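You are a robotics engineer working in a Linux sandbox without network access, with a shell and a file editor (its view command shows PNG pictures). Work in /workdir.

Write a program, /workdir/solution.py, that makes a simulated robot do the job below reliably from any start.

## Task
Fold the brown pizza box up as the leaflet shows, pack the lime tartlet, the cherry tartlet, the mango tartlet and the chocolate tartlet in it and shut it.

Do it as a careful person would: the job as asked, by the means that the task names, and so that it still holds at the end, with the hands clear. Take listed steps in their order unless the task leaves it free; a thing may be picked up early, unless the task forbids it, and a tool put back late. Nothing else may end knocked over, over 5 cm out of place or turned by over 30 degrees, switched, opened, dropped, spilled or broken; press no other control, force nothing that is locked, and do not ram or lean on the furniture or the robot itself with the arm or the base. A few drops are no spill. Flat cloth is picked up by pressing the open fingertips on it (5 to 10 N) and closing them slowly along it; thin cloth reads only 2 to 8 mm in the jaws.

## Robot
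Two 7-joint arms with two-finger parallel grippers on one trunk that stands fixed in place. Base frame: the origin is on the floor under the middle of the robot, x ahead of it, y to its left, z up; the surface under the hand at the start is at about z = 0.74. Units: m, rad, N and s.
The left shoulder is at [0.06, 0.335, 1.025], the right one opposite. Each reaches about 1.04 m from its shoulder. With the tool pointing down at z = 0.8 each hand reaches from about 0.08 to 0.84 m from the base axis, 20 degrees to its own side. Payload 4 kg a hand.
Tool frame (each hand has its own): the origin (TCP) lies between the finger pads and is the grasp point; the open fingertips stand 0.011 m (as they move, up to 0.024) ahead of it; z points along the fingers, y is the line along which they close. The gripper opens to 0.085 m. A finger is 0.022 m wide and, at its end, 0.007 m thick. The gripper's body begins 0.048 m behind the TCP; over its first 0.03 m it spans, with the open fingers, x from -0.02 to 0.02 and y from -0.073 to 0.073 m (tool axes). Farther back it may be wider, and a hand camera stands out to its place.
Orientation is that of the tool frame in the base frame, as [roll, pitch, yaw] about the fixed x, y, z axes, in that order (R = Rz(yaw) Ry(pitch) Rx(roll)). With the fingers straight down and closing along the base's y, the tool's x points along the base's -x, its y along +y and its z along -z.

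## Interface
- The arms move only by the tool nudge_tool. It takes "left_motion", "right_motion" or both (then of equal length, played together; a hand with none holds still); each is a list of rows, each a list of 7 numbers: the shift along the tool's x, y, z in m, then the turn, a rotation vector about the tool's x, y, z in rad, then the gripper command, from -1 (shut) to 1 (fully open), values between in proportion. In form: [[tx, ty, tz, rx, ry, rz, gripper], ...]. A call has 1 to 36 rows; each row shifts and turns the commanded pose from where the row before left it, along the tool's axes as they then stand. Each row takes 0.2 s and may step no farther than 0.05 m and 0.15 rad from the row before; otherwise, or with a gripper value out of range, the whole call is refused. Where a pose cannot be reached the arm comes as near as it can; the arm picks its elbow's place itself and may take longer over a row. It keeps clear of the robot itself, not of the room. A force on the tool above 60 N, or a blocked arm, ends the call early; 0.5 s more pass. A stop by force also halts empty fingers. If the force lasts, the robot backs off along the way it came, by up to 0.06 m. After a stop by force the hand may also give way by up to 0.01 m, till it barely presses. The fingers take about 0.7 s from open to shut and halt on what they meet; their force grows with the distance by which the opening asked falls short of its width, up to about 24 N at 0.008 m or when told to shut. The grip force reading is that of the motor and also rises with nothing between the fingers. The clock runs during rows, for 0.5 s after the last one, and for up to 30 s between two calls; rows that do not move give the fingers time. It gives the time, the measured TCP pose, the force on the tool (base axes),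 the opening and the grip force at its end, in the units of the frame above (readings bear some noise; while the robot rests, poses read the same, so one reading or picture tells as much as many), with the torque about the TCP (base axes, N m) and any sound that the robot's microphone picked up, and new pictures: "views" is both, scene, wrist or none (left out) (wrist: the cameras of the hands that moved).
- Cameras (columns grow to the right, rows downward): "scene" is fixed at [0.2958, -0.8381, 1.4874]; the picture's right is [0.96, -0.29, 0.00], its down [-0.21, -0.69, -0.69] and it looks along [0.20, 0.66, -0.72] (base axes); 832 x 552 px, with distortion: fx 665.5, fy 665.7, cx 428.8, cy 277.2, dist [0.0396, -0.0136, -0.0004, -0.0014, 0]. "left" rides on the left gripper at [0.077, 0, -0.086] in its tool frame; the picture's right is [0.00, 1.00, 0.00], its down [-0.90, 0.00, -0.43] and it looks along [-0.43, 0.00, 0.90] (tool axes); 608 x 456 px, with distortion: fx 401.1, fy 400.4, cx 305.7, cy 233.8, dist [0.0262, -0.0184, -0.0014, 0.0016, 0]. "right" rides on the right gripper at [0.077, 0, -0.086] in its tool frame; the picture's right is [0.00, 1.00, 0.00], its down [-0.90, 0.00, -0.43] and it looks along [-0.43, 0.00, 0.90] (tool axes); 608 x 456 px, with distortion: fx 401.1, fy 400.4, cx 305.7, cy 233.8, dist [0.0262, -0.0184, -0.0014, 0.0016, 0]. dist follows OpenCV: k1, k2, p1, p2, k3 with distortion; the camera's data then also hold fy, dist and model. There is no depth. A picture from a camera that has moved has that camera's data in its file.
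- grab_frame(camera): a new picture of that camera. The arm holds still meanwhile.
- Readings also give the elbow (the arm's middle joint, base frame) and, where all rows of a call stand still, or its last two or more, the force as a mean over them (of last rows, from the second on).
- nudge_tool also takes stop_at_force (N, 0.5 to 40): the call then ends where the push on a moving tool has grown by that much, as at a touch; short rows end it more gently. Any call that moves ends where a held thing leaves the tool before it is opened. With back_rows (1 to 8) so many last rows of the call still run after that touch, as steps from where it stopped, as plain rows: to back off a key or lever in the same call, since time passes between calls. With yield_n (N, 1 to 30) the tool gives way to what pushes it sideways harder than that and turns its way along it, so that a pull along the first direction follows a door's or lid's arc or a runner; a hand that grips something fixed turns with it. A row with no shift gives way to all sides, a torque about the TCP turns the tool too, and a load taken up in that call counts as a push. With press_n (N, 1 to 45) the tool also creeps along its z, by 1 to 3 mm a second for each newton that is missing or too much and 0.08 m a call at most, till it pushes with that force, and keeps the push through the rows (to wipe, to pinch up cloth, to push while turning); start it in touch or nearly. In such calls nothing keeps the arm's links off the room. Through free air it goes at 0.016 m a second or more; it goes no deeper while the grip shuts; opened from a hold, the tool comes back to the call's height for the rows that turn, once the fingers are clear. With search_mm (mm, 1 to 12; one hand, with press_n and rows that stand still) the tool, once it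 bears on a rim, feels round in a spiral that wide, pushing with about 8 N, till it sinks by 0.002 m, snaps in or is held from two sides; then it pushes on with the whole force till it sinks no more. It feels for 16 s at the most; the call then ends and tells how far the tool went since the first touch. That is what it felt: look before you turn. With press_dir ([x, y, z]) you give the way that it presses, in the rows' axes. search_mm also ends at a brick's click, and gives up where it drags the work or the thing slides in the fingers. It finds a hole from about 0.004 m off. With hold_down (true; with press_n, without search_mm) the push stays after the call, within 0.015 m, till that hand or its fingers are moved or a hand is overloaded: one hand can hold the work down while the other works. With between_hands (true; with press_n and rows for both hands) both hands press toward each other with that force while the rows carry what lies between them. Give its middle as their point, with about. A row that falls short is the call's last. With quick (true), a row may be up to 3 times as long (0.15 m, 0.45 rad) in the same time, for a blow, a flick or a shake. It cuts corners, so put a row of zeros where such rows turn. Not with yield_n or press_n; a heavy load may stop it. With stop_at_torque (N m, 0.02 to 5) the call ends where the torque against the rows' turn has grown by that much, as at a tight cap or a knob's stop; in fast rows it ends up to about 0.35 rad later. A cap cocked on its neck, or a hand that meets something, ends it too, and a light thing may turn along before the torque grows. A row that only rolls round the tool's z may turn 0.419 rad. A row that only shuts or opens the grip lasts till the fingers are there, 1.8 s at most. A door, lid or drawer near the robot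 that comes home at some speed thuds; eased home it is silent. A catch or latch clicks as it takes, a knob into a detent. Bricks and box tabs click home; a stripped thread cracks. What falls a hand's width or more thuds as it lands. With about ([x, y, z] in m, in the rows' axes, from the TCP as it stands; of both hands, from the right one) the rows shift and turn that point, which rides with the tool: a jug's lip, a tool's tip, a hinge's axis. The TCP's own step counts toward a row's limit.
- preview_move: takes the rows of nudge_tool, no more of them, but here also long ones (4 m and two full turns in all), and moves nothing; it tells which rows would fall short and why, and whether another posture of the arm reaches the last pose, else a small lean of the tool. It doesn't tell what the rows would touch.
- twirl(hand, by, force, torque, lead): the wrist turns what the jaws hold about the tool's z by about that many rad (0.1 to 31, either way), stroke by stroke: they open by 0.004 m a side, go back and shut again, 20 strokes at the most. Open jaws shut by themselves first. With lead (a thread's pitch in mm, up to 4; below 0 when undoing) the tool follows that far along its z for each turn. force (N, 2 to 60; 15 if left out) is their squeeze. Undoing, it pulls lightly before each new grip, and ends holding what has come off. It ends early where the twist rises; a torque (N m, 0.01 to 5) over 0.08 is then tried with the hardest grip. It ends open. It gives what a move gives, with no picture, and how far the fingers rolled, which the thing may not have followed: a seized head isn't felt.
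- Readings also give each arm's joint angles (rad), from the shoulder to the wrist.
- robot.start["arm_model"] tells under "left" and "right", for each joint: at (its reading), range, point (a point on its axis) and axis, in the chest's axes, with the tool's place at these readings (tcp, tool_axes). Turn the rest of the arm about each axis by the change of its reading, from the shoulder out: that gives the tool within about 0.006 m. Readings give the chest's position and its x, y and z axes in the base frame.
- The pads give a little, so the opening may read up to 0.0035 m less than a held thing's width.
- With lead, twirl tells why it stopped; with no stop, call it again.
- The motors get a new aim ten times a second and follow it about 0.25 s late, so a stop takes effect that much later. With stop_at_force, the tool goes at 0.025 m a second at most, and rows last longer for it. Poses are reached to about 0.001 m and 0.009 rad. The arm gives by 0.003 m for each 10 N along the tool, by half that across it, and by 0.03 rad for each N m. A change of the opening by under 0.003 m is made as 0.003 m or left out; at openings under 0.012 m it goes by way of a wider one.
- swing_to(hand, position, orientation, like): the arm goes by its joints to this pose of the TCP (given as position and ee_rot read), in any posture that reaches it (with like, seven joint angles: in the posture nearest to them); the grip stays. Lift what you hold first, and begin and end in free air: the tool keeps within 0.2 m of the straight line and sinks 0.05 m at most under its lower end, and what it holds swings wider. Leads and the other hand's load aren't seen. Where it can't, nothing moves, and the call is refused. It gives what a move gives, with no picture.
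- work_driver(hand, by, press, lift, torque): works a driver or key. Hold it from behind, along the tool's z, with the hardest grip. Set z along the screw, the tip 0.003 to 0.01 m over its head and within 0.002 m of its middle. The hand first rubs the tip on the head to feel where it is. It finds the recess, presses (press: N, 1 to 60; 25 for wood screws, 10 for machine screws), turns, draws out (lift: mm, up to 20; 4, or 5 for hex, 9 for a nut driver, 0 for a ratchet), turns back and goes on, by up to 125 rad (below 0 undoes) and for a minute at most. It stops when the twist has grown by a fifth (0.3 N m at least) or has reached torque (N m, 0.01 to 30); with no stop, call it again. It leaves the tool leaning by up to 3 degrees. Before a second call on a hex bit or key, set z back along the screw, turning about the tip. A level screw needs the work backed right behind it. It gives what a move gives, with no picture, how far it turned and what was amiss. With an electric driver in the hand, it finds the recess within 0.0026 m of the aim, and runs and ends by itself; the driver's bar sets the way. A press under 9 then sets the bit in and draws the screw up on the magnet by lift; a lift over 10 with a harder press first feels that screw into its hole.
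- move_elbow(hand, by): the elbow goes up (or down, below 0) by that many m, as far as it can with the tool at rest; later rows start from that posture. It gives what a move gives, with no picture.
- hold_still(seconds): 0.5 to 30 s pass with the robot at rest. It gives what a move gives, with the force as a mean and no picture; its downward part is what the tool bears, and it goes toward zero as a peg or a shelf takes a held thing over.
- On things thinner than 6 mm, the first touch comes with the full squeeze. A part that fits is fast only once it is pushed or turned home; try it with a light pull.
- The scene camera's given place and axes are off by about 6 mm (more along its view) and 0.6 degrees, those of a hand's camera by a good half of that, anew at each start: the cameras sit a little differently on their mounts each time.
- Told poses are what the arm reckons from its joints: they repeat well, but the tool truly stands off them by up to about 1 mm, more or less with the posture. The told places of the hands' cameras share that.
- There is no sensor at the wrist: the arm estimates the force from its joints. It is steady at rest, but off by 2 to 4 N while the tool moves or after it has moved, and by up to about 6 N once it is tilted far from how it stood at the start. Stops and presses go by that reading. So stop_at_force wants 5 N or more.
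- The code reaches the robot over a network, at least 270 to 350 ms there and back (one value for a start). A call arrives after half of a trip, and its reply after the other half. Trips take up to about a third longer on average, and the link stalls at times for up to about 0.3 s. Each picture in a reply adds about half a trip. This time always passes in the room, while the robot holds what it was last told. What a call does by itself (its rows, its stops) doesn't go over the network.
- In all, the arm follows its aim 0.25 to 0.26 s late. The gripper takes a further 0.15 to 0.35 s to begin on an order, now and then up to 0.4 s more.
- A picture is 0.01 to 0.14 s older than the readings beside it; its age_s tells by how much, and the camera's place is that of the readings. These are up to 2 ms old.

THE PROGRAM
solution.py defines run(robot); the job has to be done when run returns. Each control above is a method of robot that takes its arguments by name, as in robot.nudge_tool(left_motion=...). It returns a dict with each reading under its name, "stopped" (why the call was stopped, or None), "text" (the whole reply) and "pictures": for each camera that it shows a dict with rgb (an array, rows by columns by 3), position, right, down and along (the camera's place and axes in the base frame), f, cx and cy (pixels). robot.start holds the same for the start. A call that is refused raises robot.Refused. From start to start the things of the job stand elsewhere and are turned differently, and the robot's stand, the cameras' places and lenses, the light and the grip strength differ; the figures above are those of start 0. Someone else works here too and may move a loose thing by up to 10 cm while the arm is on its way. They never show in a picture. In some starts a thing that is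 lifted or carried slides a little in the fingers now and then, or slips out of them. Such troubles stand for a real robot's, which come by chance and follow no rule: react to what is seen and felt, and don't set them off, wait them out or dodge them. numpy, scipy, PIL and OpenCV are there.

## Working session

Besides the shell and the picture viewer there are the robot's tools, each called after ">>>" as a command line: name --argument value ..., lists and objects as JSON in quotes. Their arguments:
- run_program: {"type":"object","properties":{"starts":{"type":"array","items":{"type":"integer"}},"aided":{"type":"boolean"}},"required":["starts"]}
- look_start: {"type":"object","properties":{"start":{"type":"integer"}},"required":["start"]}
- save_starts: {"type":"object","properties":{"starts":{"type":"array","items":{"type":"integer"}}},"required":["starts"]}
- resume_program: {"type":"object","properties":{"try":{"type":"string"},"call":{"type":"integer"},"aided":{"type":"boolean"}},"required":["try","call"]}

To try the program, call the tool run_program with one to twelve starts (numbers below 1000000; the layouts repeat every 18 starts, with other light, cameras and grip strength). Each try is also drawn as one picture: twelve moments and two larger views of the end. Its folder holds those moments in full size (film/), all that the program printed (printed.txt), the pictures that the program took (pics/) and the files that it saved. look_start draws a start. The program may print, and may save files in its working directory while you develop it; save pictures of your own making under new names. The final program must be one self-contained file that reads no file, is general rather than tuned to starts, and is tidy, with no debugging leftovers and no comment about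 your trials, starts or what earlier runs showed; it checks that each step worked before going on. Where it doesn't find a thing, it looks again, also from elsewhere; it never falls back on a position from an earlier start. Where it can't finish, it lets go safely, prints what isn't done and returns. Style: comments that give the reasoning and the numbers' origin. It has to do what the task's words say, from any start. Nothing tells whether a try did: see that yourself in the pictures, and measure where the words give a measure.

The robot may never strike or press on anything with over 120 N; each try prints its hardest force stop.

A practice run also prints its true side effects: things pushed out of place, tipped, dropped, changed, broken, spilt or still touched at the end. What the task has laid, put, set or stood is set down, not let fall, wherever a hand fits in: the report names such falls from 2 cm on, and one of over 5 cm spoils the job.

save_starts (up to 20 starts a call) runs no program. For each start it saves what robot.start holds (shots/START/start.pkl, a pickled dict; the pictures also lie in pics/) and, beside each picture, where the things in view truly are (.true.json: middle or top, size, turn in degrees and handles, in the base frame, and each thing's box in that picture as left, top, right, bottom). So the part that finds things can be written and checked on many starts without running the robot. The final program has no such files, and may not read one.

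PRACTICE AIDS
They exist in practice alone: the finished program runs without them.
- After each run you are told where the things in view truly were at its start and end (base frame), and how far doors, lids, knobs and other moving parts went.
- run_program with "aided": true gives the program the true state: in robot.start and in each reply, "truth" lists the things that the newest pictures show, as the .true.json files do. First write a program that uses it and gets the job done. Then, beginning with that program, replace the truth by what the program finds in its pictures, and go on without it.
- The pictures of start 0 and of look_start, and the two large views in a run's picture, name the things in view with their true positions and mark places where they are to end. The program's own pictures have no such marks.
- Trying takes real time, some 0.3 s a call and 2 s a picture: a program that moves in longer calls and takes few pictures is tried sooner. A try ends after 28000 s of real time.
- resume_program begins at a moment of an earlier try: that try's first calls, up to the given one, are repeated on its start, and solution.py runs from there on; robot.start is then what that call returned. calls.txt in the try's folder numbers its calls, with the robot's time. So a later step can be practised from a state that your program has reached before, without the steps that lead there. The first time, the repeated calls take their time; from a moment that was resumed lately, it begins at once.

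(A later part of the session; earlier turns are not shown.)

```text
truly, parts that move: brown pizza box left lid wing turns from 90 (shut) to 0 (open) degrees: 0 at the start, 0 to 158 on the way, 94.3 at the end; brown pizza box lid turns from 90 (shut) to 0 (open) degrees: 0 at the start, -1.1 to 93.9 on the way, 93.9 at the end; brown pizza box lid flap turns from 90 (shut) to 0 (open) degrees: 0 at the start, 0 to 115.6 on the way, 85.7 at the end; brown pizza box left back ear turns from 90 (shut) to 0 (open) degrees: 0 at the start, -27.9 to 147.8 on the way, 89.4 at the end; brown pizza box right front ear turns from 90 (shut) to 0 (open) degrees: 0 at the start, -27.9 to 146.1 on the way, 89.5 at the end; brown pizza box wall top turns from 90 (shut) to 0 (open) degrees: 0 at the start, 0 to 97.9 on the way, 90.8 at the end; brown pizza box inner wall turns from 90 (shut) to 0 (open) degrees: 0 at the start, 0 to 105.6 on the way, 88.2 at the end; brown pizza box front wall turns from 90 (shut) to 0 (open) degrees: -0 at the start, -0.1 to 91.7 on the way, 89.3 at the end
Done: the box is folded, packed and shut.

start 289: the program ran to its end; ended at 824 s after 215 calls; force stops 0; side effects: none; picture: runs/115_start289/film.png
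truly, at the start (base frame, m): brown pizza box middle [0.507, -0.097, 0.741], turned 6.0 degrees; lime tartlet middle [0.431, 0.328, 0.755], turned 153.0 degrees; brown pizza box inside top [0.507, -0.095, 0.743], turned 6.0 degrees; cherry tartlet middle [0.34, -0.35, 0.755], turned 63.0 degrees; mango tartlet middle [0.617, 0.35, 0.755], turned -73.0 degrees; chocolate tartlet middle [0.653, -0.421, 0.755], turned 80.0 degrees; brown pizza box inner wall middle [0.525, -0.264, 0.741], turned to 0.0 degrees (shut 90.0, open 0.0); brown pizza box wall top middle [0.522, -0.239, 0.741], turned to 0.0 degrees (shut 90.0, open 0.0); brown pizza box front wall middle [0.52, -0.215, 0.741], turned to -0.0 degrees (shut 90.0, open 0.0); brown pizza box left front ear middle [0.407, -0.228, 0.741], turned to -0.0 degrees (shut 90.0, open 0.0); brown pizza box right front ear middle [0.632, -0.205, 0.741], turned to -0.0 degrees (shut 90.0, open 0.0); brown pizza box lid middle [0.483, 0.133, 0.741], turned to 0.0 degrees (shut 90.0, open 0.0); brown pizza box left lid wing middle [0.38, 0.125, 0.741], turned to 0.0 degrees (shut 90.0, open 0.0); brown pizza box back wall middle [0.495, 0.021, 0.741], turned to -0.0 degrees (shut 90.0, open 0.0); brown pizza box left back ear middle [0.383, 0.008, 0.741], turned to 0.0 degrees (shut 90.0, open 0.0); brown pizza box lid flap middle [0.472, 0.241, 0.741], turned to 0.0 degrees (shut 90.0, open 0.0)
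truly, at the end (base frame, m): brown pizza box middle [0.502, -0.097, 0.741], turned 1.0 degrees; brown pizza box inside top [0.502, -0.095, 0.743], turned 1.0 degrees; brown pizza box wall top middle [0.504, -0.19, 0.785], turned to 89.1 degrees (shut 90.0, open 0.0); brown pizza box front wall middle [0.504, -0.193, 0.763], turned to 89.3 degrees (shut 90.0, open 0.0); brown pizza box lid flap middle [0.503, -0.182, 0.765], turned to 85.9 degrees (shut 90.0, open 0.0); brown pizza box inner wall middle [0.504, -0.186, 0.763], turned to 89.9 degrees (shut 90.0, open 0.0); brown pizza box lid middle [0.502, -0.089, 0.783], turned to 93.6 degrees (shut 90.0, open 0.0); brown pizza box left lid wing middle [0.416, -0.094, 0.767], turned to 94.3 degrees (shut 90.0, open 0.0); brown pizza box right lid wing middle [0.587, -0.09, 0.767], turned to 94.3 degrees (shut 90.0, open 0.0); brown pizza box left side middle [0.41, -0.098, 0.763], turned to 89.6 degrees (shut 90.0, open 0.0); brown pizza box right side middle [0.594, -0.095, 0.763], turned to 89.2 degrees (shut 90.0, open 0.0); brown pizza box back wall middle [0.5, 0.001, 0.763], turned to 87.1 degrees (shut 90.0, open 0.0); box leaflet middle [0.819, -0.1, 0.873], turned -81.0 degrees
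truly, parts that move: brown pizza box inner wall turns from 90 (shut) to 0 (open) degrees: 0 at the start, 0 to 105.5 on the way, 89.9 at the end; brown pizza box wall top turns from 90 (shut) to 0 (open) degrees: 0 at the start, 0 to 97.8 on the way, 89.1 at the end; brown pizza box front wall turns from 90 (shut) to 0 (open) degrees: -0 at the start, -0.1 to 91.9 on the way, 89.3 at the end; brown pizza box left front ear turns from 90 (shut) to 0 (open) degrees: -0 at the start, -27.9 to 148.1 on the way, 89.5 at the end; brown pizza box right front ear turns from 90 (shut) to 0 (open) degrees: -0 at the start, -27.9 to 143.6 on the way, 89.5 at the end; brown pizza box lid turns from 90 (shut) to 0 (open) degrees: 0 at the start, -1.2 to 93.6 on the way, 93.6 at the end; brown pizza box left lid wing turns from 90 (shut) to 0 (open) degrees: 0 at the start, 0 to 158.2 on the way, 94.3 at the end; brown pizza box back wall turns from 90 (shut) to 0 (open) degrees: -0 at the start, -0.1 to 90.7 on the way, 87.1 at the end
Done: the box is folded, packed and shut.

start 290: the program ran to its end; ended at 807 s after 215 calls; force stops 0; side effects: none; picture: runs/115_start290/film.png
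truly, at the start (base frame, m): brown pizza box middle [0.502, -0.019, 0.741], turned 11.0 degrees; lime tartlet middle [0.543, 0.441, 0.755], turned -115.0 degrees; brown pizza box inside top [0.501, -0.017, 0.743], turned 11.0 degrees; cherry tartlet middle [0.395, -0.38, 0.755], turned -120.0 degrees; mango tartlet middle [0.636, 0.363, 0.755], turned 111.0 degrees; chocolate tartlet middle [0.67, -0.332, 0.755], turned 85.0 degrees; brown pizza box lid middle [0.458, 0.209, 0.741], turned to 0.0 degrees (shut 90.0, open 0.0); brown pizza box lid flap middle [0.438, 0.315, 0.741], turned to 0.0 degrees (shut 90.0, open 0.0); brown pizza box right lid wing middle [0.559, 0.231, 0.741], turned to 0.0 degrees (shut 90.0, open 0.0); brown pizza box inner wall middle [0.533, -0.183, 0.741], turned to 0.0 degrees (shut 90.0, open 0.0); brown pizza box wall top middle [0.528, -0.159, 0.741], turned to 0.0 degrees (shut 90.0, open 0.0); brown pizza box front wall middle [0.524, -0.135, 0.741], turned to -0.0 degrees (shut 90.0, open 0.0); brown pizza box left front ear middle [0.413, -0.158, 0.741], turned to 0.0 degrees (shut 90.0, open 0.0); brown pizza box left lid wing middle [0.356, 0.192, 0.741], turned to 0.0 degrees (shut 90.0, open 0.0); brown pizza box back wall middle [0.479, 0.098, 0.741], turned to -0.0 degrees (shut 90.0, open 0.0); brown pizza box right back ear middle [0.59, 0.118, 0.741], turned to 0.0 degrees (shut 90.0, open 0.0)
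truly, at the end (base frame, m): brown pizza box middle [0.48, -0.071, 0.741], turned 0.0 degrees; brown pizza box inside top [0.48, -0.07, 0.743], turned 0.0 degrees; brown pizza box wall top middle [0.481, -0.165, 0.784], turned to 91.1 degrees (shut 90.0, open 0.0); brown pizza box front wall middle [0.481, -0.168, 0.763], turned to 89.3 degrees (shut 90.0, open 0.0); brown pizza box lid flap middle [0.481, -0.157, 0.765], turned to 85.9 degrees (shut 90.0, open 0.0); brown pizza box inner wall middle [0.481, -0.161, 0.763], turned to 88.0 degrees (shut 90.0, open 0.0); brown pizza box lid middle [0.48, -0.064, 0.783], turned to 93.7 degrees (shut 90.0, open 0.0); brown pizza box left lid wing middle [0.395, -0.067, 0.767], turned to 95.1 degrees (shut 90.0, open 0.0); brown pizza box right lid wing middle [0.566, -0.067, 0.767], turned to 95.6 degrees (shut 90.0, open 0.0); brown pizza box left side middle [0.389, -0.072, 0.763], turned to 89.7 degrees (shut 90.0, open 0.0); brown pizza box right side middle [0.572, -0.071, 0.763], turned to 89.3 degrees (shut 90.0, open 0.0); brown pizza box back wall middle [0.48, 0.026, 0.763], turned to 87.1 degrees (shut 90.0, open 0.0); box leaflet middle [0.808, 0.075, 0.873], turned -76.0 degrees
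truly, parts that move: brown pizza box lid turns from 90 (shut) to 0 (open) degrees: 0 at the start, -1.2 to 93.7 on the way, 93.7 at the end; brown pizza box lid flap turns from 90 (shut) to 0 (open) degrees: 0 at the start, 0 to 113.9 on the way, 85.9 at the end; brown pizza box right lid wing turns from 90 (shut) to 0 (open) degrees: 0 at the start, 0 to 160.3 on the way, 95.6 at the end; brown pizza box inner wall turns from 90 (shut) to 0 (open) degrees: 0 at the start, 0 to 106.1 on the way, 88 at the end; brown pizza box wall top turns from 90 (shut) to 0 (open) degrees: 0 at the start, 0 to 97.5 on the way, 91.1 at the end; brown pizza box front wall turns from 90 (shut) to 0 (open) degrees: -0 at the start, -0.1 to 91.8 on the way, 89.3 at the end; brown pizza box left front ear turns from 90 (shut) to 0 (open) degrees: 0 at the start, -27.9 to 150.3 on the way, 89.5 at the end; brown pizza box left lid wing turns from 90 (shut) to 0 (open) degrees: 0 at the start, 0 to 159.3 on the way, 95.1 at the end
Done: the box is folded, packed and shut.

start 291: the program ran to its end; ended at 847 s after 231 calls; force stops 0; side effects: none; picture: runs/115_start291/film.png
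truly, at the start (base frame, m): brown pizza box middle [0.575, -0.197, 0.741], turned -5.0 degrees; lime tartlet middle [0.761, 0.269, 0.755], turned -99.0 degrees; brown pizza box inside top [0.575, -0.195, 0.743], turned -5.0 degrees; cherry tartlet middle [0.64, -0.5, 0.755], turned -70.0 degrees; mango tartlet middle [0.596, 0.292, 0.755], turned 106.0 degrees; chocolate tartlet middle [0.786, -0.383, 0.755], turned -86.0 degrees; brown pizza box lid flap middle [0.607, 0.142, 0.741], turned to 0.0 degrees (shut 90.0, open 0.0); brown pizza box left lid wing middle [0.493, 0.046, 0.741], turned to 0.0 degrees (shut 90.0, open 0.0); brown pizza box lid middle [0.596, 0.034, 0.741], turned to 0.0 degrees (shut 90.0, open 0.0); brown pizza box left front ear middle [0.451, -0.306, 0.741], turned to -0.0 degrees (shut 90.0, open 0.0); brown pizza box left side middle [0.462, -0.186, 0.741], turned to 0.0 degrees (shut 90.0, open 0.0); brown pizza box front wall middle [0.563, -0.314, 0.741], turned to -0.0 degrees (shut 90.0, open 0.0); brown pizza box wall top middle [0.561, -0.339, 0.741], turned to 0.0 degrees (shut 90.0, open 0.0); brown pizza box right lid wing middle [0.7, 0.027, 0.741], turned to 0.0 degrees (shut 90.0, open 0.0); brown pizza box inner wall middle [0.559, -0.363, 0.741], turned to 0.0 degrees (shut 90.0, open 0.0); brown pizza box left back ear middle [0.473, -0.069, 0.741], turned to 0.0 degrees (shut 90.0, open 0.0)
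truly, at the end (base frame, m): brown pizza box middle [0.571, -0.106, 0.741], turned 0.0 degrees; brown pizza box inside top [0.571, -0.105, 0.743], turned 0.0 degrees; brown pizza box wall top middle [0.572, -0.2, 0.784], turned to 90.8 degrees (shut 90.0, open 0.0); brown pizza box front wall middle [0.572, -0.203, 0.763], turned to 89.3 degrees (shut 90.0, open 0.0); brown pizza box lid flap middle [0.572, -0.192, 0.765], turned to 85.9 degrees (shut 90.0, open 0.0); brown pizza box inner wall middle [0.572, -0.196, 0.763], turned to 88.2 degrees (shut 90.0, open 0.0); brown pizza box lid middle [0.571, -0.099, 0.783], turned to 93.6 degrees (shut 90.0, open 0.0); brown pizza box left lid wing middle [0.486, -0.102, 0.767], turned to 94.5 degrees (shut 90.0, open 0.0); brown pizza box right lid wing middle [0.657, -0.102, 0.767], turned to 94.1 degrees (shut 90.0, open 0.0); brown pizza box left side middle [0.48, -0.107, 0.763], turned to 89.3 degrees (shut 90.0, open 0.0); brown pizza box right side middle [0.663, -0.106, 0.763], turned to 89.3 degrees (shut 90.0, open 0.0); brown pizza box back wall middle [0.571, -0.009, 0.763], turned to 87.1 degrees (shut 90.0, open 0.0); box leaflet middle [0.829, -0.07, 0.873], turned -98.0 degrees
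truly, parts that move: brown pizza box lid flap turns from 90 (shut) to 0 (open) degrees: 0 at the start, 0 to 116.1 on the way, 85.9 at the end; brown pizza box left lid wing turns from 90 (shut) to 0 (open) degrees: 0 at the start, 0 to 158.3 on the way, 94.5 at the end; brown pizza box lid turns from 90 (shut) to 0 (open) degrees: 0 at the start, -1.2 to 93.6 on the way, 93.6 at the end; brown pizza box left front ear turns from 90 (shut) to 0 (open) degrees: -0 at the start, -27.9 to 148 on the way, 89.5 at the end; brown pizza box left side turns from 90 (shut) to 0 (open) degrees: 0 at the start, 0 to 146.4 on the way, 89.3 at the end; brown pizza box front wall turns from 90 (shut) to 0 (open) degrees: -0 at the start, -0 to 91.9 on the way, 89.3 at the end; brown pizza box wall top turns from 90 (shut) to 0 (open) degrees: 0 at the start, 0 to 97.7 on the way, 90.8 at the end; brown pizza box right lid wing turns from 90 (shut) to 0 (open) degrees: 0 at the start, 0 to 157.4 on the way, 94.1 at the end
Done: the box is folded, packed and shut.
```

```bash
cd /workdir; cat dev/inbox.py; python3 dev/inbox.py 115; ls runs/115_start281; grep -n -i "left the tool\|stopped" runs/115_start281/calls.txt | head
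```

```text
import sys,glob,json,cv2,numpy as np
ims=[]
for d in sorted(glob.glob(f'runs/{sys.argv[1]}_start*')):
    nums=sorted({f.split('/')[-1][:3] for f in glob.glob(d+'/pics/*t.png')}); n=nums[-2]
    best=min((f'{d}/pics/{n}_{h}' for h in('left','right')),key=lambda f:abs(json.load(open(f+'.json'))['along'][1]))
    im=cv2.resize(cv2.imread(best+'.png')[:330,110:500],(325,275)); cv2.putText(im,d[-3:],(4,18),0,.6,(255,255,255),2); ims.append(im)
while len(ims)%4: ims.append(ims[0]*0)
cv2.imwrite('/tmp/o.png',np.vstack([np.hstack(ims[i:i+4]) for i in range(0,len(ims),4)]))
calls.txt
film
film.png
pics
printed.txt
solution.py
```

View /tmp/o.png

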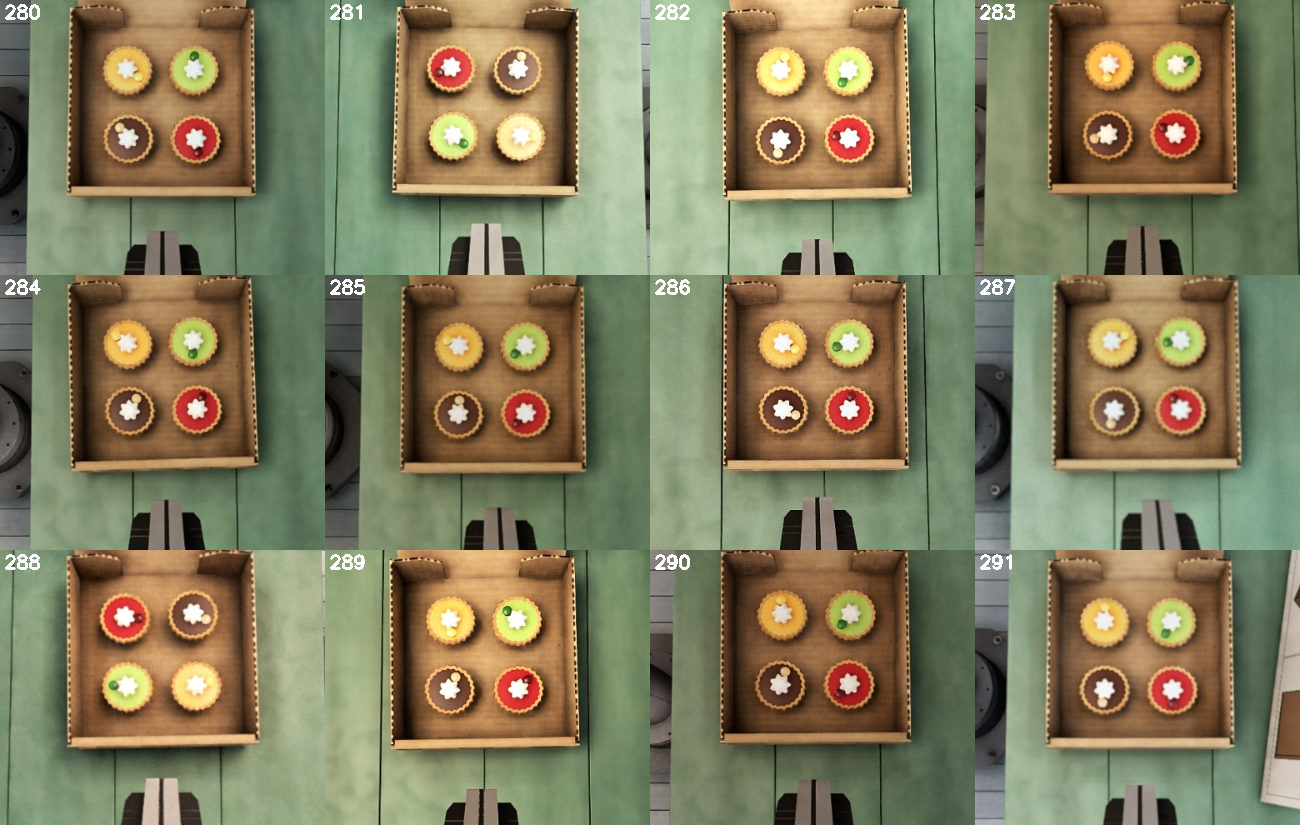

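View /workdir/runs/115_start281/film.png

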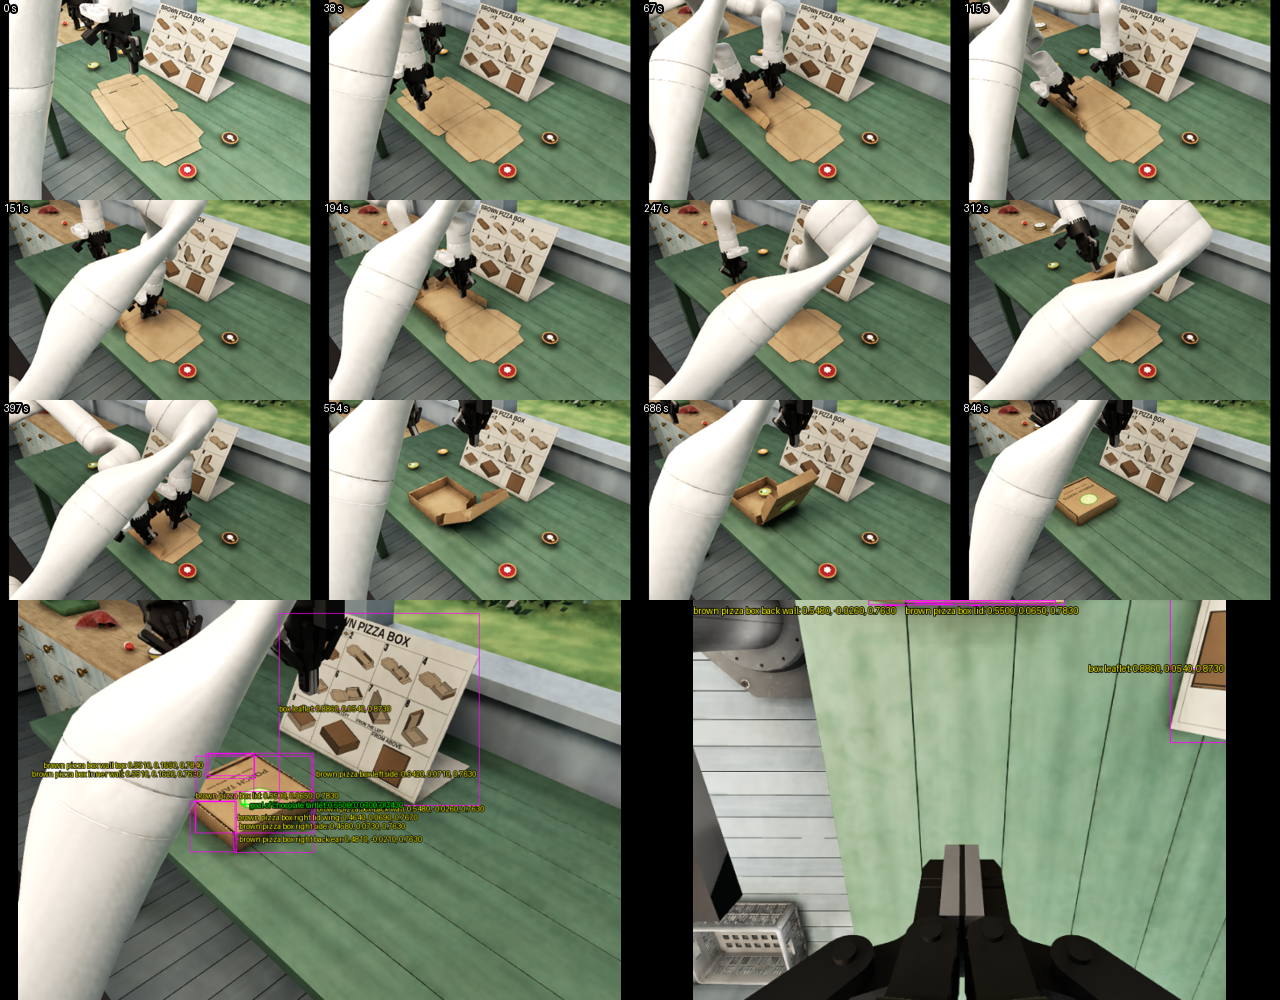

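>>> run_program --starts '[292,293,294,295,296,297,298,299,300,301,302,303]'

```text
start 292: the program ran to its end; ended at 859 s after 234 calls; force stops 0; side effects: none; picture: runs/116_start292/film.png
truly, at the start (base frame, m): brown pizza box middle [0.507, -0.144, 0.741], turned 14.0 degrees; lime tartlet middle [0.624, 0.248, 0.755], turned -44.0 degrees; brown pizza box inside top [0.506, -0.142, 0.743], turned 14.0 degrees; cherry tartlet middle [0.565, -0.374, 0.755], turned -65.0 degrees; mango tartlet middle [0.834, 0.117, 0.755], turned -2.0 degrees; chocolate tartlet middle [0.689, -0.41, 0.755], turned 116.0 degrees; brown pizza box right lid wing middle [0.549, 0.109, 0.741], turned to 0.0 degrees (shut 90.0, open 0.0); brown pizza box lid flap middle [0.422, 0.185, 0.741], turned to 0.0 degrees (shut 90.0, open 0.0); brown pizza box lid middle [0.449, 0.08, 0.741], turned to -0.0 degrees (shut 90.0, open 0.0); brown pizza box left front ear middle [0.427, -0.288, 0.741], turned to 0.0 degrees (shut 90.0, open 0.0); brown pizza box front wall middle [0.536, -0.258, 0.741], turned to -0.0 degrees (shut 90.0, open 0.0); brown pizza box wall top middle [0.543, -0.282, 0.741], turned to -0.0 degrees (shut 90.0, open 0.0); brown pizza box inner wall middle [0.549, -0.306, 0.741], turned to 0.0 degrees (shut 90.0, open 0.0); brown pizza box left side middle [0.397, -0.172, 0.741], turned to 0.0 degrees (shut 90.0, open 0.0); brown pizza box right back ear middle [0.587, -0.002, 0.741], turned to 0.0 degrees (shut 90.0, open 0.0); brown pizza box back wall middle [0.477, -0.029, 0.741], turned to -0.0 degrees (shut 90.0, open 0.0)
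truly, at the end (base frame, m): brown pizza box middle [0.531, -0.104, 0.741], turned 1.0 degrees; brown pizza box inside top [0.531, -0.102, 0.743], turned 1.0 degrees; brown pizza box wall top middle [0.533, -0.197, 0.785], turned to 90.0 degrees (shut 90.0, open 0.0); brown pizza box front wall middle [0.533, -0.201, 0.763], turned to 89.3 degrees (shut 90.0, open 0.0); brown pizza box lid flap middle [0.533, -0.189, 0.764], turned to 85.8 degrees (shut 90.0, open 0.0); brown pizza box inner wall middle [0.533, -0.193, 0.763], turned to 89.1 degrees (shut 90.0, open 0.0); brown pizza box lid middle [0.531, -0.097, 0.783], turned to 93.7 degrees (shut 90.0, open 0.0); brown pizza box left lid wing middle [0.446, -0.101, 0.766], turned to 94.7 degrees (shut 90.0, open 0.0); brown pizza box right lid wing middle [0.617, -0.098, 0.766], turned to 94.0 degrees (shut 90.0, open 0.0); brown pizza box left side middle [0.44, -0.105, 0.763], turned to 89.5 degrees (shut 90.0, open 0.0); brown pizza box right side middle [0.623, -0.102, 0.763], turned to 89.7 degrees (shut 90.0, open 0.0); brown pizza box back wall middle [0.529, -0.006, 0.763], turned to 87.1 degrees (shut 90.0, open 0.0); box leaflet middle [0.886, -0.164, 0.873], turned -86.0 degrees
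truly, parts that move: brown pizza box right lid wing turns from 90 (shut) to 0 (open) degrees: 0 at the start, 0 to 157.6 on the way, 94 at the end; brown pizza box lid flap turns from 90 (shut) to 0 (open) degrees: 0 at the start, 0 to 117.9 on the way, 85.8 at the end; brown pizza box lid turns from 90 (shut) to 0 (open) degrees: -0 at the start, -1.2 to 93.7 on the way, 93.7 at the end; brown pizza box left front ear turns from 90 (shut) to 0 (open) degrees: 0 at the start, -22.4 to 144.1 on the way, 89.5 at the end; brown pizza box front wall turns from 90 (shut) to 0 (open) degrees: -0 at the start, -0.1 to 92.2 on the way, 89.3 at the end; brown pizza box wall top turns from 90 (shut) to 0 (open) degrees: -0 at the start, -0 to 97.7 on the way, 90 at the end; brown pizza box inner wall turns from 90 (shut) to 0 (open) degrees: 0 at the start, 0 to 106.7 on the way, 89.1 at the end; brown pizza box left side turns from 90 (shut) to 0 (open) degrees: 0 at the start, 0 to 144 on the way, 89.5 at the end
  trouble: the lime tartlet was not where it had been
Done: the box is folded, packed and shut.

start 293: the program ran to its end; ended at 969 s after 258 calls; force stops 0; side effects: none; picture: runs/116_start293/film.png
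truly, at the start (base frame, m): brown pizza box middle [0.601, 0.109, 0.741], turned 36.0 degrees; lime tartlet middle [0.603, 0.505, 0.755], turned -14.0 degrees; brown pizza box inside top [0.6, 0.11, 0.743], turned 36.0 degrees; cherry tartlet middle [0.638, -0.334, 0.755], turned 28.0 degrees; mango tartlet middle [0.761, 0.412, 0.755], turned 68.0 degrees; chocolate tartlet middle [0.624, -0.173, 0.755], turned -174.0 degrees; brown pizza box left front ear middle [0.58, -0.055, 0.741], turned to 0.0 degrees (shut 90.0, open 0.0); brown pizza box lid middle [0.467, 0.297, 0.741], turned to 0.0 degrees (shut 90.0, open 0.0); brown pizza box left side middle [0.509, 0.043, 0.741], turned to 0.0 degrees (shut 90.0, open 0.0); brown pizza box left lid wing middle [0.381, 0.239, 0.741], turned to 0.0 degrees (shut 90.0, open 0.0); brown pizza box back wall middle [0.532, 0.205, 0.741], turned to -0.0 degrees (shut 90.0, open 0.0); brown pizza box right lid wing middle [0.549, 0.359, 0.741], turned to 0.0 degrees (shut 90.0, open 0.0); brown pizza box lid flap middle [0.403, 0.385, 0.741], turned to 0.0 degrees (shut 90.0, open 0.0); brown pizza box wall top middle [0.685, -0.008, 0.741], turned to 0.0 degrees (shut 90.0, open 0.0); brown pizza box front wall middle [0.67, 0.013, 0.741], turned to -0.0 degrees (shut 90.0, open 0.0); brown pizza box inner wall middle [0.699, -0.027, 0.741], turned to 0.0 degrees (shut 90.0, open 0.0)
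truly, at the end (base frame, m): brown pizza box middle [0.57, -0.081, 0.741], turned 0.0 degrees; brown pizza box inside top [0.57, -0.079, 0.743], turned 0.0 degrees; brown pizza box wall top middle [0.57, -0.174, 0.785], turned to 90.5 degrees (shut 90.0, open 0.0); brown pizza box front wall middle [0.57, -0.178, 0.763], turned to 89.3 degrees (shut 90.0, open 0.0); brown pizza box lid flap middle [0.57, -0.166, 0.765], turned to 86.0 degrees (shut 90.0, open 0.0); brown pizza box inner wall middle [0.57, -0.17, 0.763], turned to 88.6 degrees (shut 90.0, open 0.0); brown pizza box lid middle [0.57, -0.074, 0.783], turned to 93.5 degrees (shut 90.0, open 0.0); brown pizza box left lid wing middle [0.484, -0.076, 0.767], turned to 94.1 degrees (shut 90.0, open 0.0); brown pizza box right lid wing middle [0.655, -0.076, 0.767], turned to 93.9 degrees (shut 90.0, open 0.0); brown pizza box left side middle [0.478, -0.081, 0.763], turned to 89.2 degrees (shut 90.0, open 0.0); brown pizza box right side middle [0.661, -0.081, 0.763], turned to 89.2 degrees (shut 90.0, open 0.0); brown pizza box back wall middle [0.57, 0.017, 0.763], turned to 87.1 degrees (shut 90.0, open 0.0)
truly, parts that move: brown pizza box left front ear turns from 90 (shut) to 0 (open) degrees: 0 at the start, -27.9 to 148.8 on the way, 89.5 at the end; brown pizza box lid turns from 90 (shut) to 0 (open) degrees: 0 at the start, -1 to 93.5 on the way, 93.5 at the end; brown pizza box left side turns from 90 (shut) to 0 (open) degrees: 0 at the start, 0 to 146.3 on the way, 89.2 at the end; brown pizza box left lid wing turns from 90 (shut) to 0 (open) degrees: 0 at the start, 0 to 158 on the way, 94.1 at the end; brown pizza box back wall turns from 90 (shut) to 0 (open) degrees: -0 at the start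, -0 to 90.6 on the way, 87.1 at the end; brown pizza box right lid wing turns from 90 (shut) to 0 (open) degrees: 0 at the start, 0 to 157.5 on the way, 93.9 at the end; brown pizza box lid flap turns from 90 (shut) to 0 (open) degrees: 0 at the start, 0 to 112.1 on the way, 86 at the end; brown pizza box wall top turns from 90 (shut) to 0 (open) degrees: 0 at the start, 0 to 97.8 on the way, 90.5 at the end
  trouble: the finger slipped off the edge
  trouble: a move ended early (stopped in row 16 (right hand): the held thing left the tool; the commanded pose is now the measured one)
Done: the box is folded, packed and shut.

start 294: the program ran to its end; ended at 853 s after 225 calls; force stops 0; side effects: none; picture: runs/116_start294/film.png
truly, at the start (base frame, m): brown pizza box middle [0.609, -0.133, 0.741], turned 5.0 degrees; lime tartlet middle [0.512, 0.276, 0.755], turned 56.0 degrees; brown pizza box inside top [0.609, -0.131, 0.743], turned 5.0 degrees; cherry tartlet middle [0.546, -0.415, 0.755], turned -139.0 degrees; mango tartlet middle [0.709, 0.263, 0.755], turned 47.0 degrees; chocolate tartlet middle [0.675, -0.465, 0.755], turned -177.0 degrees; brown pizza box left front ear middle [0.508, -0.263, 0.741], turned to 0.0 degrees (shut 90.0, open 0.0); brown pizza box inner wall middle [0.625, -0.3, 0.741], turned to 0.0 degrees (shut 90.0, open 0.0); brown pizza box wall top middle [0.623, -0.276, 0.741], turned to 0.0 degrees (shut 90.0, open 0.0); brown pizza box front wall middle [0.62, -0.251, 0.741], turned to -0.0 degrees (shut 90.0, open 0.0); brown pizza box left lid wing middle [0.484, 0.091, 0.741], turned to 0.0 degrees (shut 90.0, open 0.0); brown pizza box left side middle [0.497, -0.144, 0.741], turned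 to 0.0 degrees (shut 90.0, open 0.0); brown pizza box lid middle [0.588, 0.097, 0.741], turned to 0.0 degrees (shut 90.0, open 0.0); brown pizza box left back ear middle [0.486, -0.026, 0.741], turned to 0.0 degrees (shut 90.0, open 0.0); brown pizza box lid flap middle [0.578, 0.205, 0.741], turned to 0.0 degrees (shut 90.0, open 0.0); brown pizza box right front ear middle [0.733, -0.242, 0.741], turned to 0.0 degrees (shut 90.0, open 0.0)
truly, at the end (base frame, m): brown pizza box middle [0.57, -0.107, 0.741], turned 1.0 degrees; brown pizza box inside top [0.57, -0.105, 0.743], turned 1.0 degrees; brown pizza box wall top middle [0.571, -0.201, 0.785], turned to 90.2 degrees (shut 90.0, open 0.0); brown pizza box front wall middle [0.571, -0.204, 0.763], turned to 89.3 degrees (shut 90.0, open 0.0); brown pizza box inner wall middle [0.571, -0.197, 0.763], turned to 88.9 degrees (shut 90.0, open 0.0); brown pizza box lid flap middle [0.571, -0.192, 0.764], turned to 85.8 degrees (shut 90.0, open 0.0); brown pizza box lid middle [0.57, -0.1, 0.783], turned to 93.8 degrees (shut 90.0, open 0.0); brown pizza box left lid wing middle [0.484, -0.104, 0.766], turned to 93.6 degrees (shut 90.0, open 0.0); brown pizza box right lid wing middle [0.655, -0.102, 0.766], turned to 95.5 degrees (shut 90.0, open 0.0); brown pizza box left side middle [0.478, -0.108, 0.763], turned to 89.7 degrees (shut 90.0, open 0.0); brown pizza box right side middle [0.662, -0.106, 0.763], turned to 89.3 degrees (shut 90.0, open 0.0); brown pizza box back wall middle [0.569, -0.009, 0.763], turned to 87.2 degrees (shut 90.0, open 0.0); box leaflet middle [0.937, -0.21, 0.873], turned -107.0 degrees
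truly, parts that move: brown pizza box left front ear turns from 90 (shut) to 0 (open) degrees: 0 at the start, -28.4 to 150.4 on the way, 89.5 at the end; brown pizza box inner wall turns from 90 (shut) to 0 (open) degrees: 0 at the start, 0 to 104.9 on the way, 88.9 at the end; brown pizza box wall top turns from 90 (shut) to 0 (open) degrees: 0 at the start, 0 to 97.7 on the way, 90.2 at the end; brown pizza box front wall turns from 90 (shut) to 0 (open) degrees: -0 at the start, -0.1 to 92.1 on the way, 89.3 at the end; brown pizza box left lid wing turns from 90 (shut) to 0 (open) degrees: 0 at the start, 0 to 157.1 on the way, 93.6 at the end; brown pizza box left side turns from 90 (shut) to 0 (open) degrees: 0 at the start, 0 to 146.7 on the way, 89.7 at the end; brown pizza box lid turns from 90 (shut) to 0 (open) degrees: 0 at the start, -1.2 to 93.8 on the way, 93.8 at the end; brown pizza box left back ear turns from 90 (shut) to 0 (open) degrees: 0 at the start, -28.4 to 149 on the way, 89.3 at the end
Done: the box is folded, packed and shut.

start 295: the program ran to its end; ended at 847 s after 226 calls; force stops 0; side effects: none; picture: runs/116_start295/film.png
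truly, at the start (base frame, m): brown pizza box middle [0.612, -0.091, 0.741], turned -18.0 degrees; lime tartlet middle [0.529, 0.313, 0.755], turned -98.0 degrees; brown pizza box inside top [0.612, -0.089, 0.743], turned -18.0 degrees; cherry tartlet middle [0.615, -0.412, 0.755], turned 63.0 degrees; mango tartlet middle [0.789, 0.321, 0.755], turned -4.0 degrees; chocolate tartlet middle [0.737, -0.52, 0.755], turned -149.0 degrees; brown pizza box left lid wing middle [0.586, 0.164, 0.741], turned to 0.0 degrees (shut 90.0, open 0.0); brown pizza box inner wall middle [0.559, -0.25, 0.741], turned to 0.0 degrees (shut 90.0, open 0.0); brown pizza box left front ear middle [0.467, -0.17, 0.741], turned to 0.0 degrees (shut 90.0, open 0.0); brown pizza box left back ear middle [0.541, 0.056, 0.741], turned to 0.0 degrees (shut 90.0, open 0.0); brown pizza box wall top middle [0.567, -0.227, 0.741], turned to 0.0 degrees (shut 90.0, open 0.0); brown pizza box front wall middle [0.575, -0.203, 0.741], turned to -0.0 degrees (shut 90.0, open 0.0); brown pizza box lid middle [0.684, 0.129, 0.741], turned to 0.0 degrees (shut 90.0, open 0.0); brown pizza box back wall middle [0.649, 0.021, 0.741], turned to -0.0 degrees (shut 90.0, open 0.0); brown pizza box lid flap middle [0.718, 0.232, 0.741], turned to 0.0 degrees (shut 90.0, open 0.0); brown pizza box right front ear middle [0.681, -0.241, 0.741], turned to 0.0 degrees (shut 90.0, open 0.0)
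truly, at the end (base frame, m): brown pizza box middle [0.571, -0.088, 0.741], turned 0.0 degrees; brown pizza box inside top [0.571, -0.086, 0.743], turned 0.0 degrees; brown pizza box wall top middle [0.571, -0.182, 0.785], turned to 90.6 degrees (shut 90.0, open 0.0); brown pizza box front wall middle [0.571, -0.185, 0.763], turned to 89.3 degrees (shut 90.0, open 0.0); brown pizza box inner wall middle [0.571, -0.178, 0.763], turned to 88.4 degrees (shut 90.0, open 0.0); brown pizza box lid flap middle [0.571, -0.173, 0.764], turned to 85.7 degrees (shut 90.0, open 0.0); brown pizza box lid middle [0.571, -0.081, 0.783], turned to 93.8 degrees (shut 90.0, open 0.0); brown pizza box left lid wing middle [0.485, -0.084, 0.766], turned to 94.6 degrees (shut 90.0, open 0.0); brown pizza box right lid wing middle [0.657, -0.084, 0.766], turned to 94.4 degrees (shut 90.0, open 0.0); brown pizza box left side middle [0.479, -0.088, 0.763], turned to 89.3 degrees (shut 90.0, open 0.0); brown pizza box right side middle [0.663, -0.088, 0.763], turned to 89.6 degrees (shut 90.0, open 0.0); brown pizza box back wall middle [0.571, 0.009, 0.763], turned to 87.2 degrees (shut 90.0, open 0.0); box leaflet middle [0.921, -0.121, 0.873], turned -96.0 degrees
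truly, parts that move: brown pizza box left lid wing turns from 90 (shut) to 0 (open) degrees: 0 at the start, 0 to 158.3 on the way, 94.6 at the end; brown pizza box inner wall turns from 90 (shut) to 0 (open) degrees: 0 at the start, 0 to 104.1 on the way, 88.4 at the end; brown pizza box left front ear turns from 90 (shut) to 0 (open) degrees: 0 at the start, -27.9 to 149 on the way, 89.5 at the end; brown pizza box left back ear turns from 90 (shut) to 0 (open) degrees: 0 at the start, -27.9 to 144.8 on the way, 89.3 at the end; brown pizza box wall top turns from 90 (shut) to 0 (open) degrees: 0 at the start, 0 to 97.7 on the way, 90.6 at the end; brown pizza box front wall turns from 90 (shut) to 0 (open) degrees: -0 at the start, -0 to 91.8 on the way, 89.3 at the end; brown pizza box lid turns from 90 (shut) to 0 (open) degrees: 0 at the start, -1.1 to 93.8 on the way, 93.8 at the end; brown pizza box back wall turns from 90 (shut) to 0 (open) degrees: -0 at the start, -0.2 to 90.7 on the way, 87.2 at the end
Done: the box is folded, packed and shut.

start 296: the program ran to its end; ended at 834 s after 215 calls; force stops 0; side effects: none; picture: runs/116_start296/film.png
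truly, at the start (base frame, m): brown pizza box middle [0.541, -0.139, 0.741], turned -26.0 degrees; lime tartlet middle [0.447, 0.292, 0.755], turned 148.0 degrees; brown pizza box inside top [0.542, -0.138, 0.743], turned -26.0 degrees; cherry tartlet middle [0.506, -0.447, 0.755], turned 179.0 degrees; mango tartlet middle [0.59, 0.35, 0.755], turned -135.0 degrees; chocolate tartlet middle [0.609, -0.472, 0.755], turned 6.0 degrees; brown pizza box right front ear middle [0.591, -0.297, 0.741], turned to 0.0 degrees (shut 90.0, open 0.0); brown pizza box inner wall middle [0.468, -0.29, 0.741], turned to 0.0 degrees (shut 90.0, open 0.0); brown pizza box wall top middle [0.479, -0.268, 0.741], turned to 0.0 degrees (shut 90.0, open 0.0); brown pizza box left back ear middle [0.491, 0.016, 0.741], turned to 0.0 degrees (shut 90.0, open 0.0); brown pizza box left lid wing middle [0.55, 0.117, 0.741], turned to 0.0 degrees (shut 90.0, open 0.0); brown pizza box front wall middle [0.49, -0.246, 0.741], turned to -0.0 degrees (shut 90.0, open 0.0); brown pizza box left side middle [0.439, -0.09, 0.741], turned to 0.0 degrees (shut 90.0, open 0.0); brown pizza box back wall middle [0.593, -0.033, 0.741], turned to -0.0 degrees (shut 90.0, open 0.0); brown pizza box lid middle [0.642, 0.069, 0.741], turned to 0.0 degrees (shut 90.0, open 0.0); brown pizza box right side middle [0.643, -0.189, 0.741], turned to 0.0 degrees (shut 90.0, open 0.0)
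truly, at the end (base frame, m): brown pizza box middle [0.539, -0.103, 0.741], turned 0.0 degrees; brown pizza box inside top [0.539, -0.101, 0.743], turned 0.0 degrees; brown pizza box wall top middle [0.539, -0.197, 0.785], turned to 90.6 degrees (shut 90.0, open 0.0); brown pizza box front wall middle [0.539, -0.2, 0.763], turned to 89.3 degrees (shut 90.0, open 0.0); brown pizza box lid flap middle [0.539, -0.188, 0.765], turned to 85.8 degrees (shut 90.0, open 0.0); brown pizza box inner wall middle [0.539, -0.193, 0.763], turned to 88.4 degrees (shut 90.0, open 0.0); brown pizza box lid middle [0.539, -0.096, 0.783], turned to 93.7 degrees (shut 90.0, open 0.0); brown pizza box left lid wing middle [0.453, -0.099, 0.766], turned to 93.3 degrees (shut 90.0, open 0.0); brown pizza box right lid wing middle [0.624, -0.098, 0.766], turned to 95.2 degrees (shut 90.0, open 0.0); brown pizza box left side middle [0.447, -0.103, 0.763], turned to 89.6 degrees (shut 90.0, open 0.0); brown pizza box right side middle [0.631, -0.103, 0.763], turned to 89.4 degrees (shut 90.0, open 0.0); brown pizza box back wall middle [0.539, -0.006, 0.763], turned to 87.1 degrees (shut 90.0, open 0.0); box leaflet middle [0.877, -0.193, 0.873], turned -108.0 degrees
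truly, parts that move: brown pizza box right front ear turns from 90 (shut) to 0 (open) degrees: 0 at the start, -27.9 to 147.2 on the way, 89.5 at the end; brown pizza box inner wall turns from 90 (shut) to 0 (open) degrees: 0 at the start, 0 to 105 on the way, 88.4 at the end; brown pizza box wall top turns from 90 (shut) to 0 (open) degrees: 0 at the start, 0 to 96.8 on the way, 90.6 at the end; brown pizza box left back ear turns from 90 (shut) to 0 (open) degrees: 0 at the start, -27.9 to 148.9 on the way, 89.3 at the end; brown pizza box left lid wing turns from 90 (shut) to 0 (open) degrees: 0 at the start, 0 to 156.4 on the way, 93.3 at the end; brown pizza box front wall turns from 90 (shut) to 0 (open) degrees: -0 at the start, -0.1 to 91.9 on the way, 89.3 at the end; brown pizza box left side turns from 90 (shut) to 0 (open) degrees: 0 at the start, 0 to 146.4 on the way, 89.6 at the end; brown pizza box back wall turns from 90 (shut) to 0 (open) degrees: -0 at the start, -0.1 to 90.6 on the way, 87.1 at the end
Done: the box is folded, packed and shut.

start 297: the program ran to its end; ended at 813 s after 217 calls; force stops 0; side effects: none; picture: runs/116_start297/film.png
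truly, at the start (base frame, m): brown pizza box middle [0.576, 0.066, 0.741], turned 13.0 degrees; lime tartlet middle [0.535, 0.48, 0.755], turned -8.0 degrees; brown pizza box inside top [0.576, 0.067, 0.743], turned 13.0 degrees; cherry tartlet middle [0.663, -0.296, 0.755], turned 88.0 degrees; mango tartlet middle [0.738, 0.47, 0.755], turned 67.0 degrees; chocolate tartlet middle [0.745, -0.199, 0.755], turned 108.0 degrees; brown pizza box lid middle [0.524, 0.291, 0.741], turned to 0.0 degrees (shut 90.0, open 0.0); brown pizza box right lid wing middle [0.625, 0.317, 0.741], turned to 0.0 degrees (shut 90.0, open 0.0); brown pizza box back wall middle [0.55, 0.181, 0.741], turned to -0.0 degrees (shut 90.0, open 0.0); brown pizza box lid flap middle [0.5, 0.397, 0.741], turned to 0.0 degrees (shut 90.0, open 0.0); brown pizza box left lid wing middle [0.423, 0.271, 0.741], turned to 0.0 degrees (shut 90.0, open 0.0); brown pizza box right back ear middle [0.66, 0.205, 0.741], turned to 0.0 degrees (shut 90.0, open 0.0); brown pizza box left back ear middle [0.44, 0.155, 0.741], turned to 0.0 degrees (shut 90.0, open 0.0); brown pizza box right side middle [0.686, 0.091, 0.741], turned to 0.0 degrees (shut 90.0, open 0.0); brown pizza box left side middle [0.466, 0.04, 0.741], turned to 0.0 degrees (shut 90.0, open 0.0); brown pizza box front wall middle [0.602, -0.05, 0.741], turned to -0.0 degrees (shut 90.0, open 0.0)
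truly, at the end (base frame, m): brown pizza box middle [0.569, -0.074, 0.741], turned 0.0 degrees; brown pizza box inside top [0.569, -0.072, 0.743], turned 0.0 degrees; brown pizza box wall top middle [0.569, -0.167, 0.784], turned to 91.2 degrees (shut 90.0, open 0.0); brown pizza box front wall middle [0.569, -0.171, 0.763], turned to 89.3 degrees (shut 90.0, open 0.0); brown pizza box lid flap middle [0.569, -0.159, 0.764], turned to 86.2 degrees (shut 90.0, open 0.0); brown pizza box inner wall middle [0.569, -0.164, 0.763], turned to 87.8 degrees (shut 90.0, open 0.0); brown pizza box lid middle [0.569, -0.067, 0.783], turned to 93.5 degrees (shut 90.0, open 0.0); brown pizza box left lid wing middle [0.483, -0.069, 0.766], turned to 93.9 degrees (shut 90.0, open 0.0); brown pizza box right lid wing middle [0.654, -0.07, 0.766], turned to 96.2 degrees (shut 90.0, open 0.0); brown pizza box left side middle [0.478, -0.073, 0.763], turned to 89.7 degrees (shut 90.0, open 0.0); brown pizza box right side middle [0.661, -0.074, 0.763], turned to 89.3 degrees (shut 90.0, open 0.0); brown pizza box back wall middle [0.57, 0.024, 0.763], turned to 87.5 degrees (shut 90.0, open 0.0); box leaflet middle [0.921, 0.061, 0.873], turned -92.0 degrees
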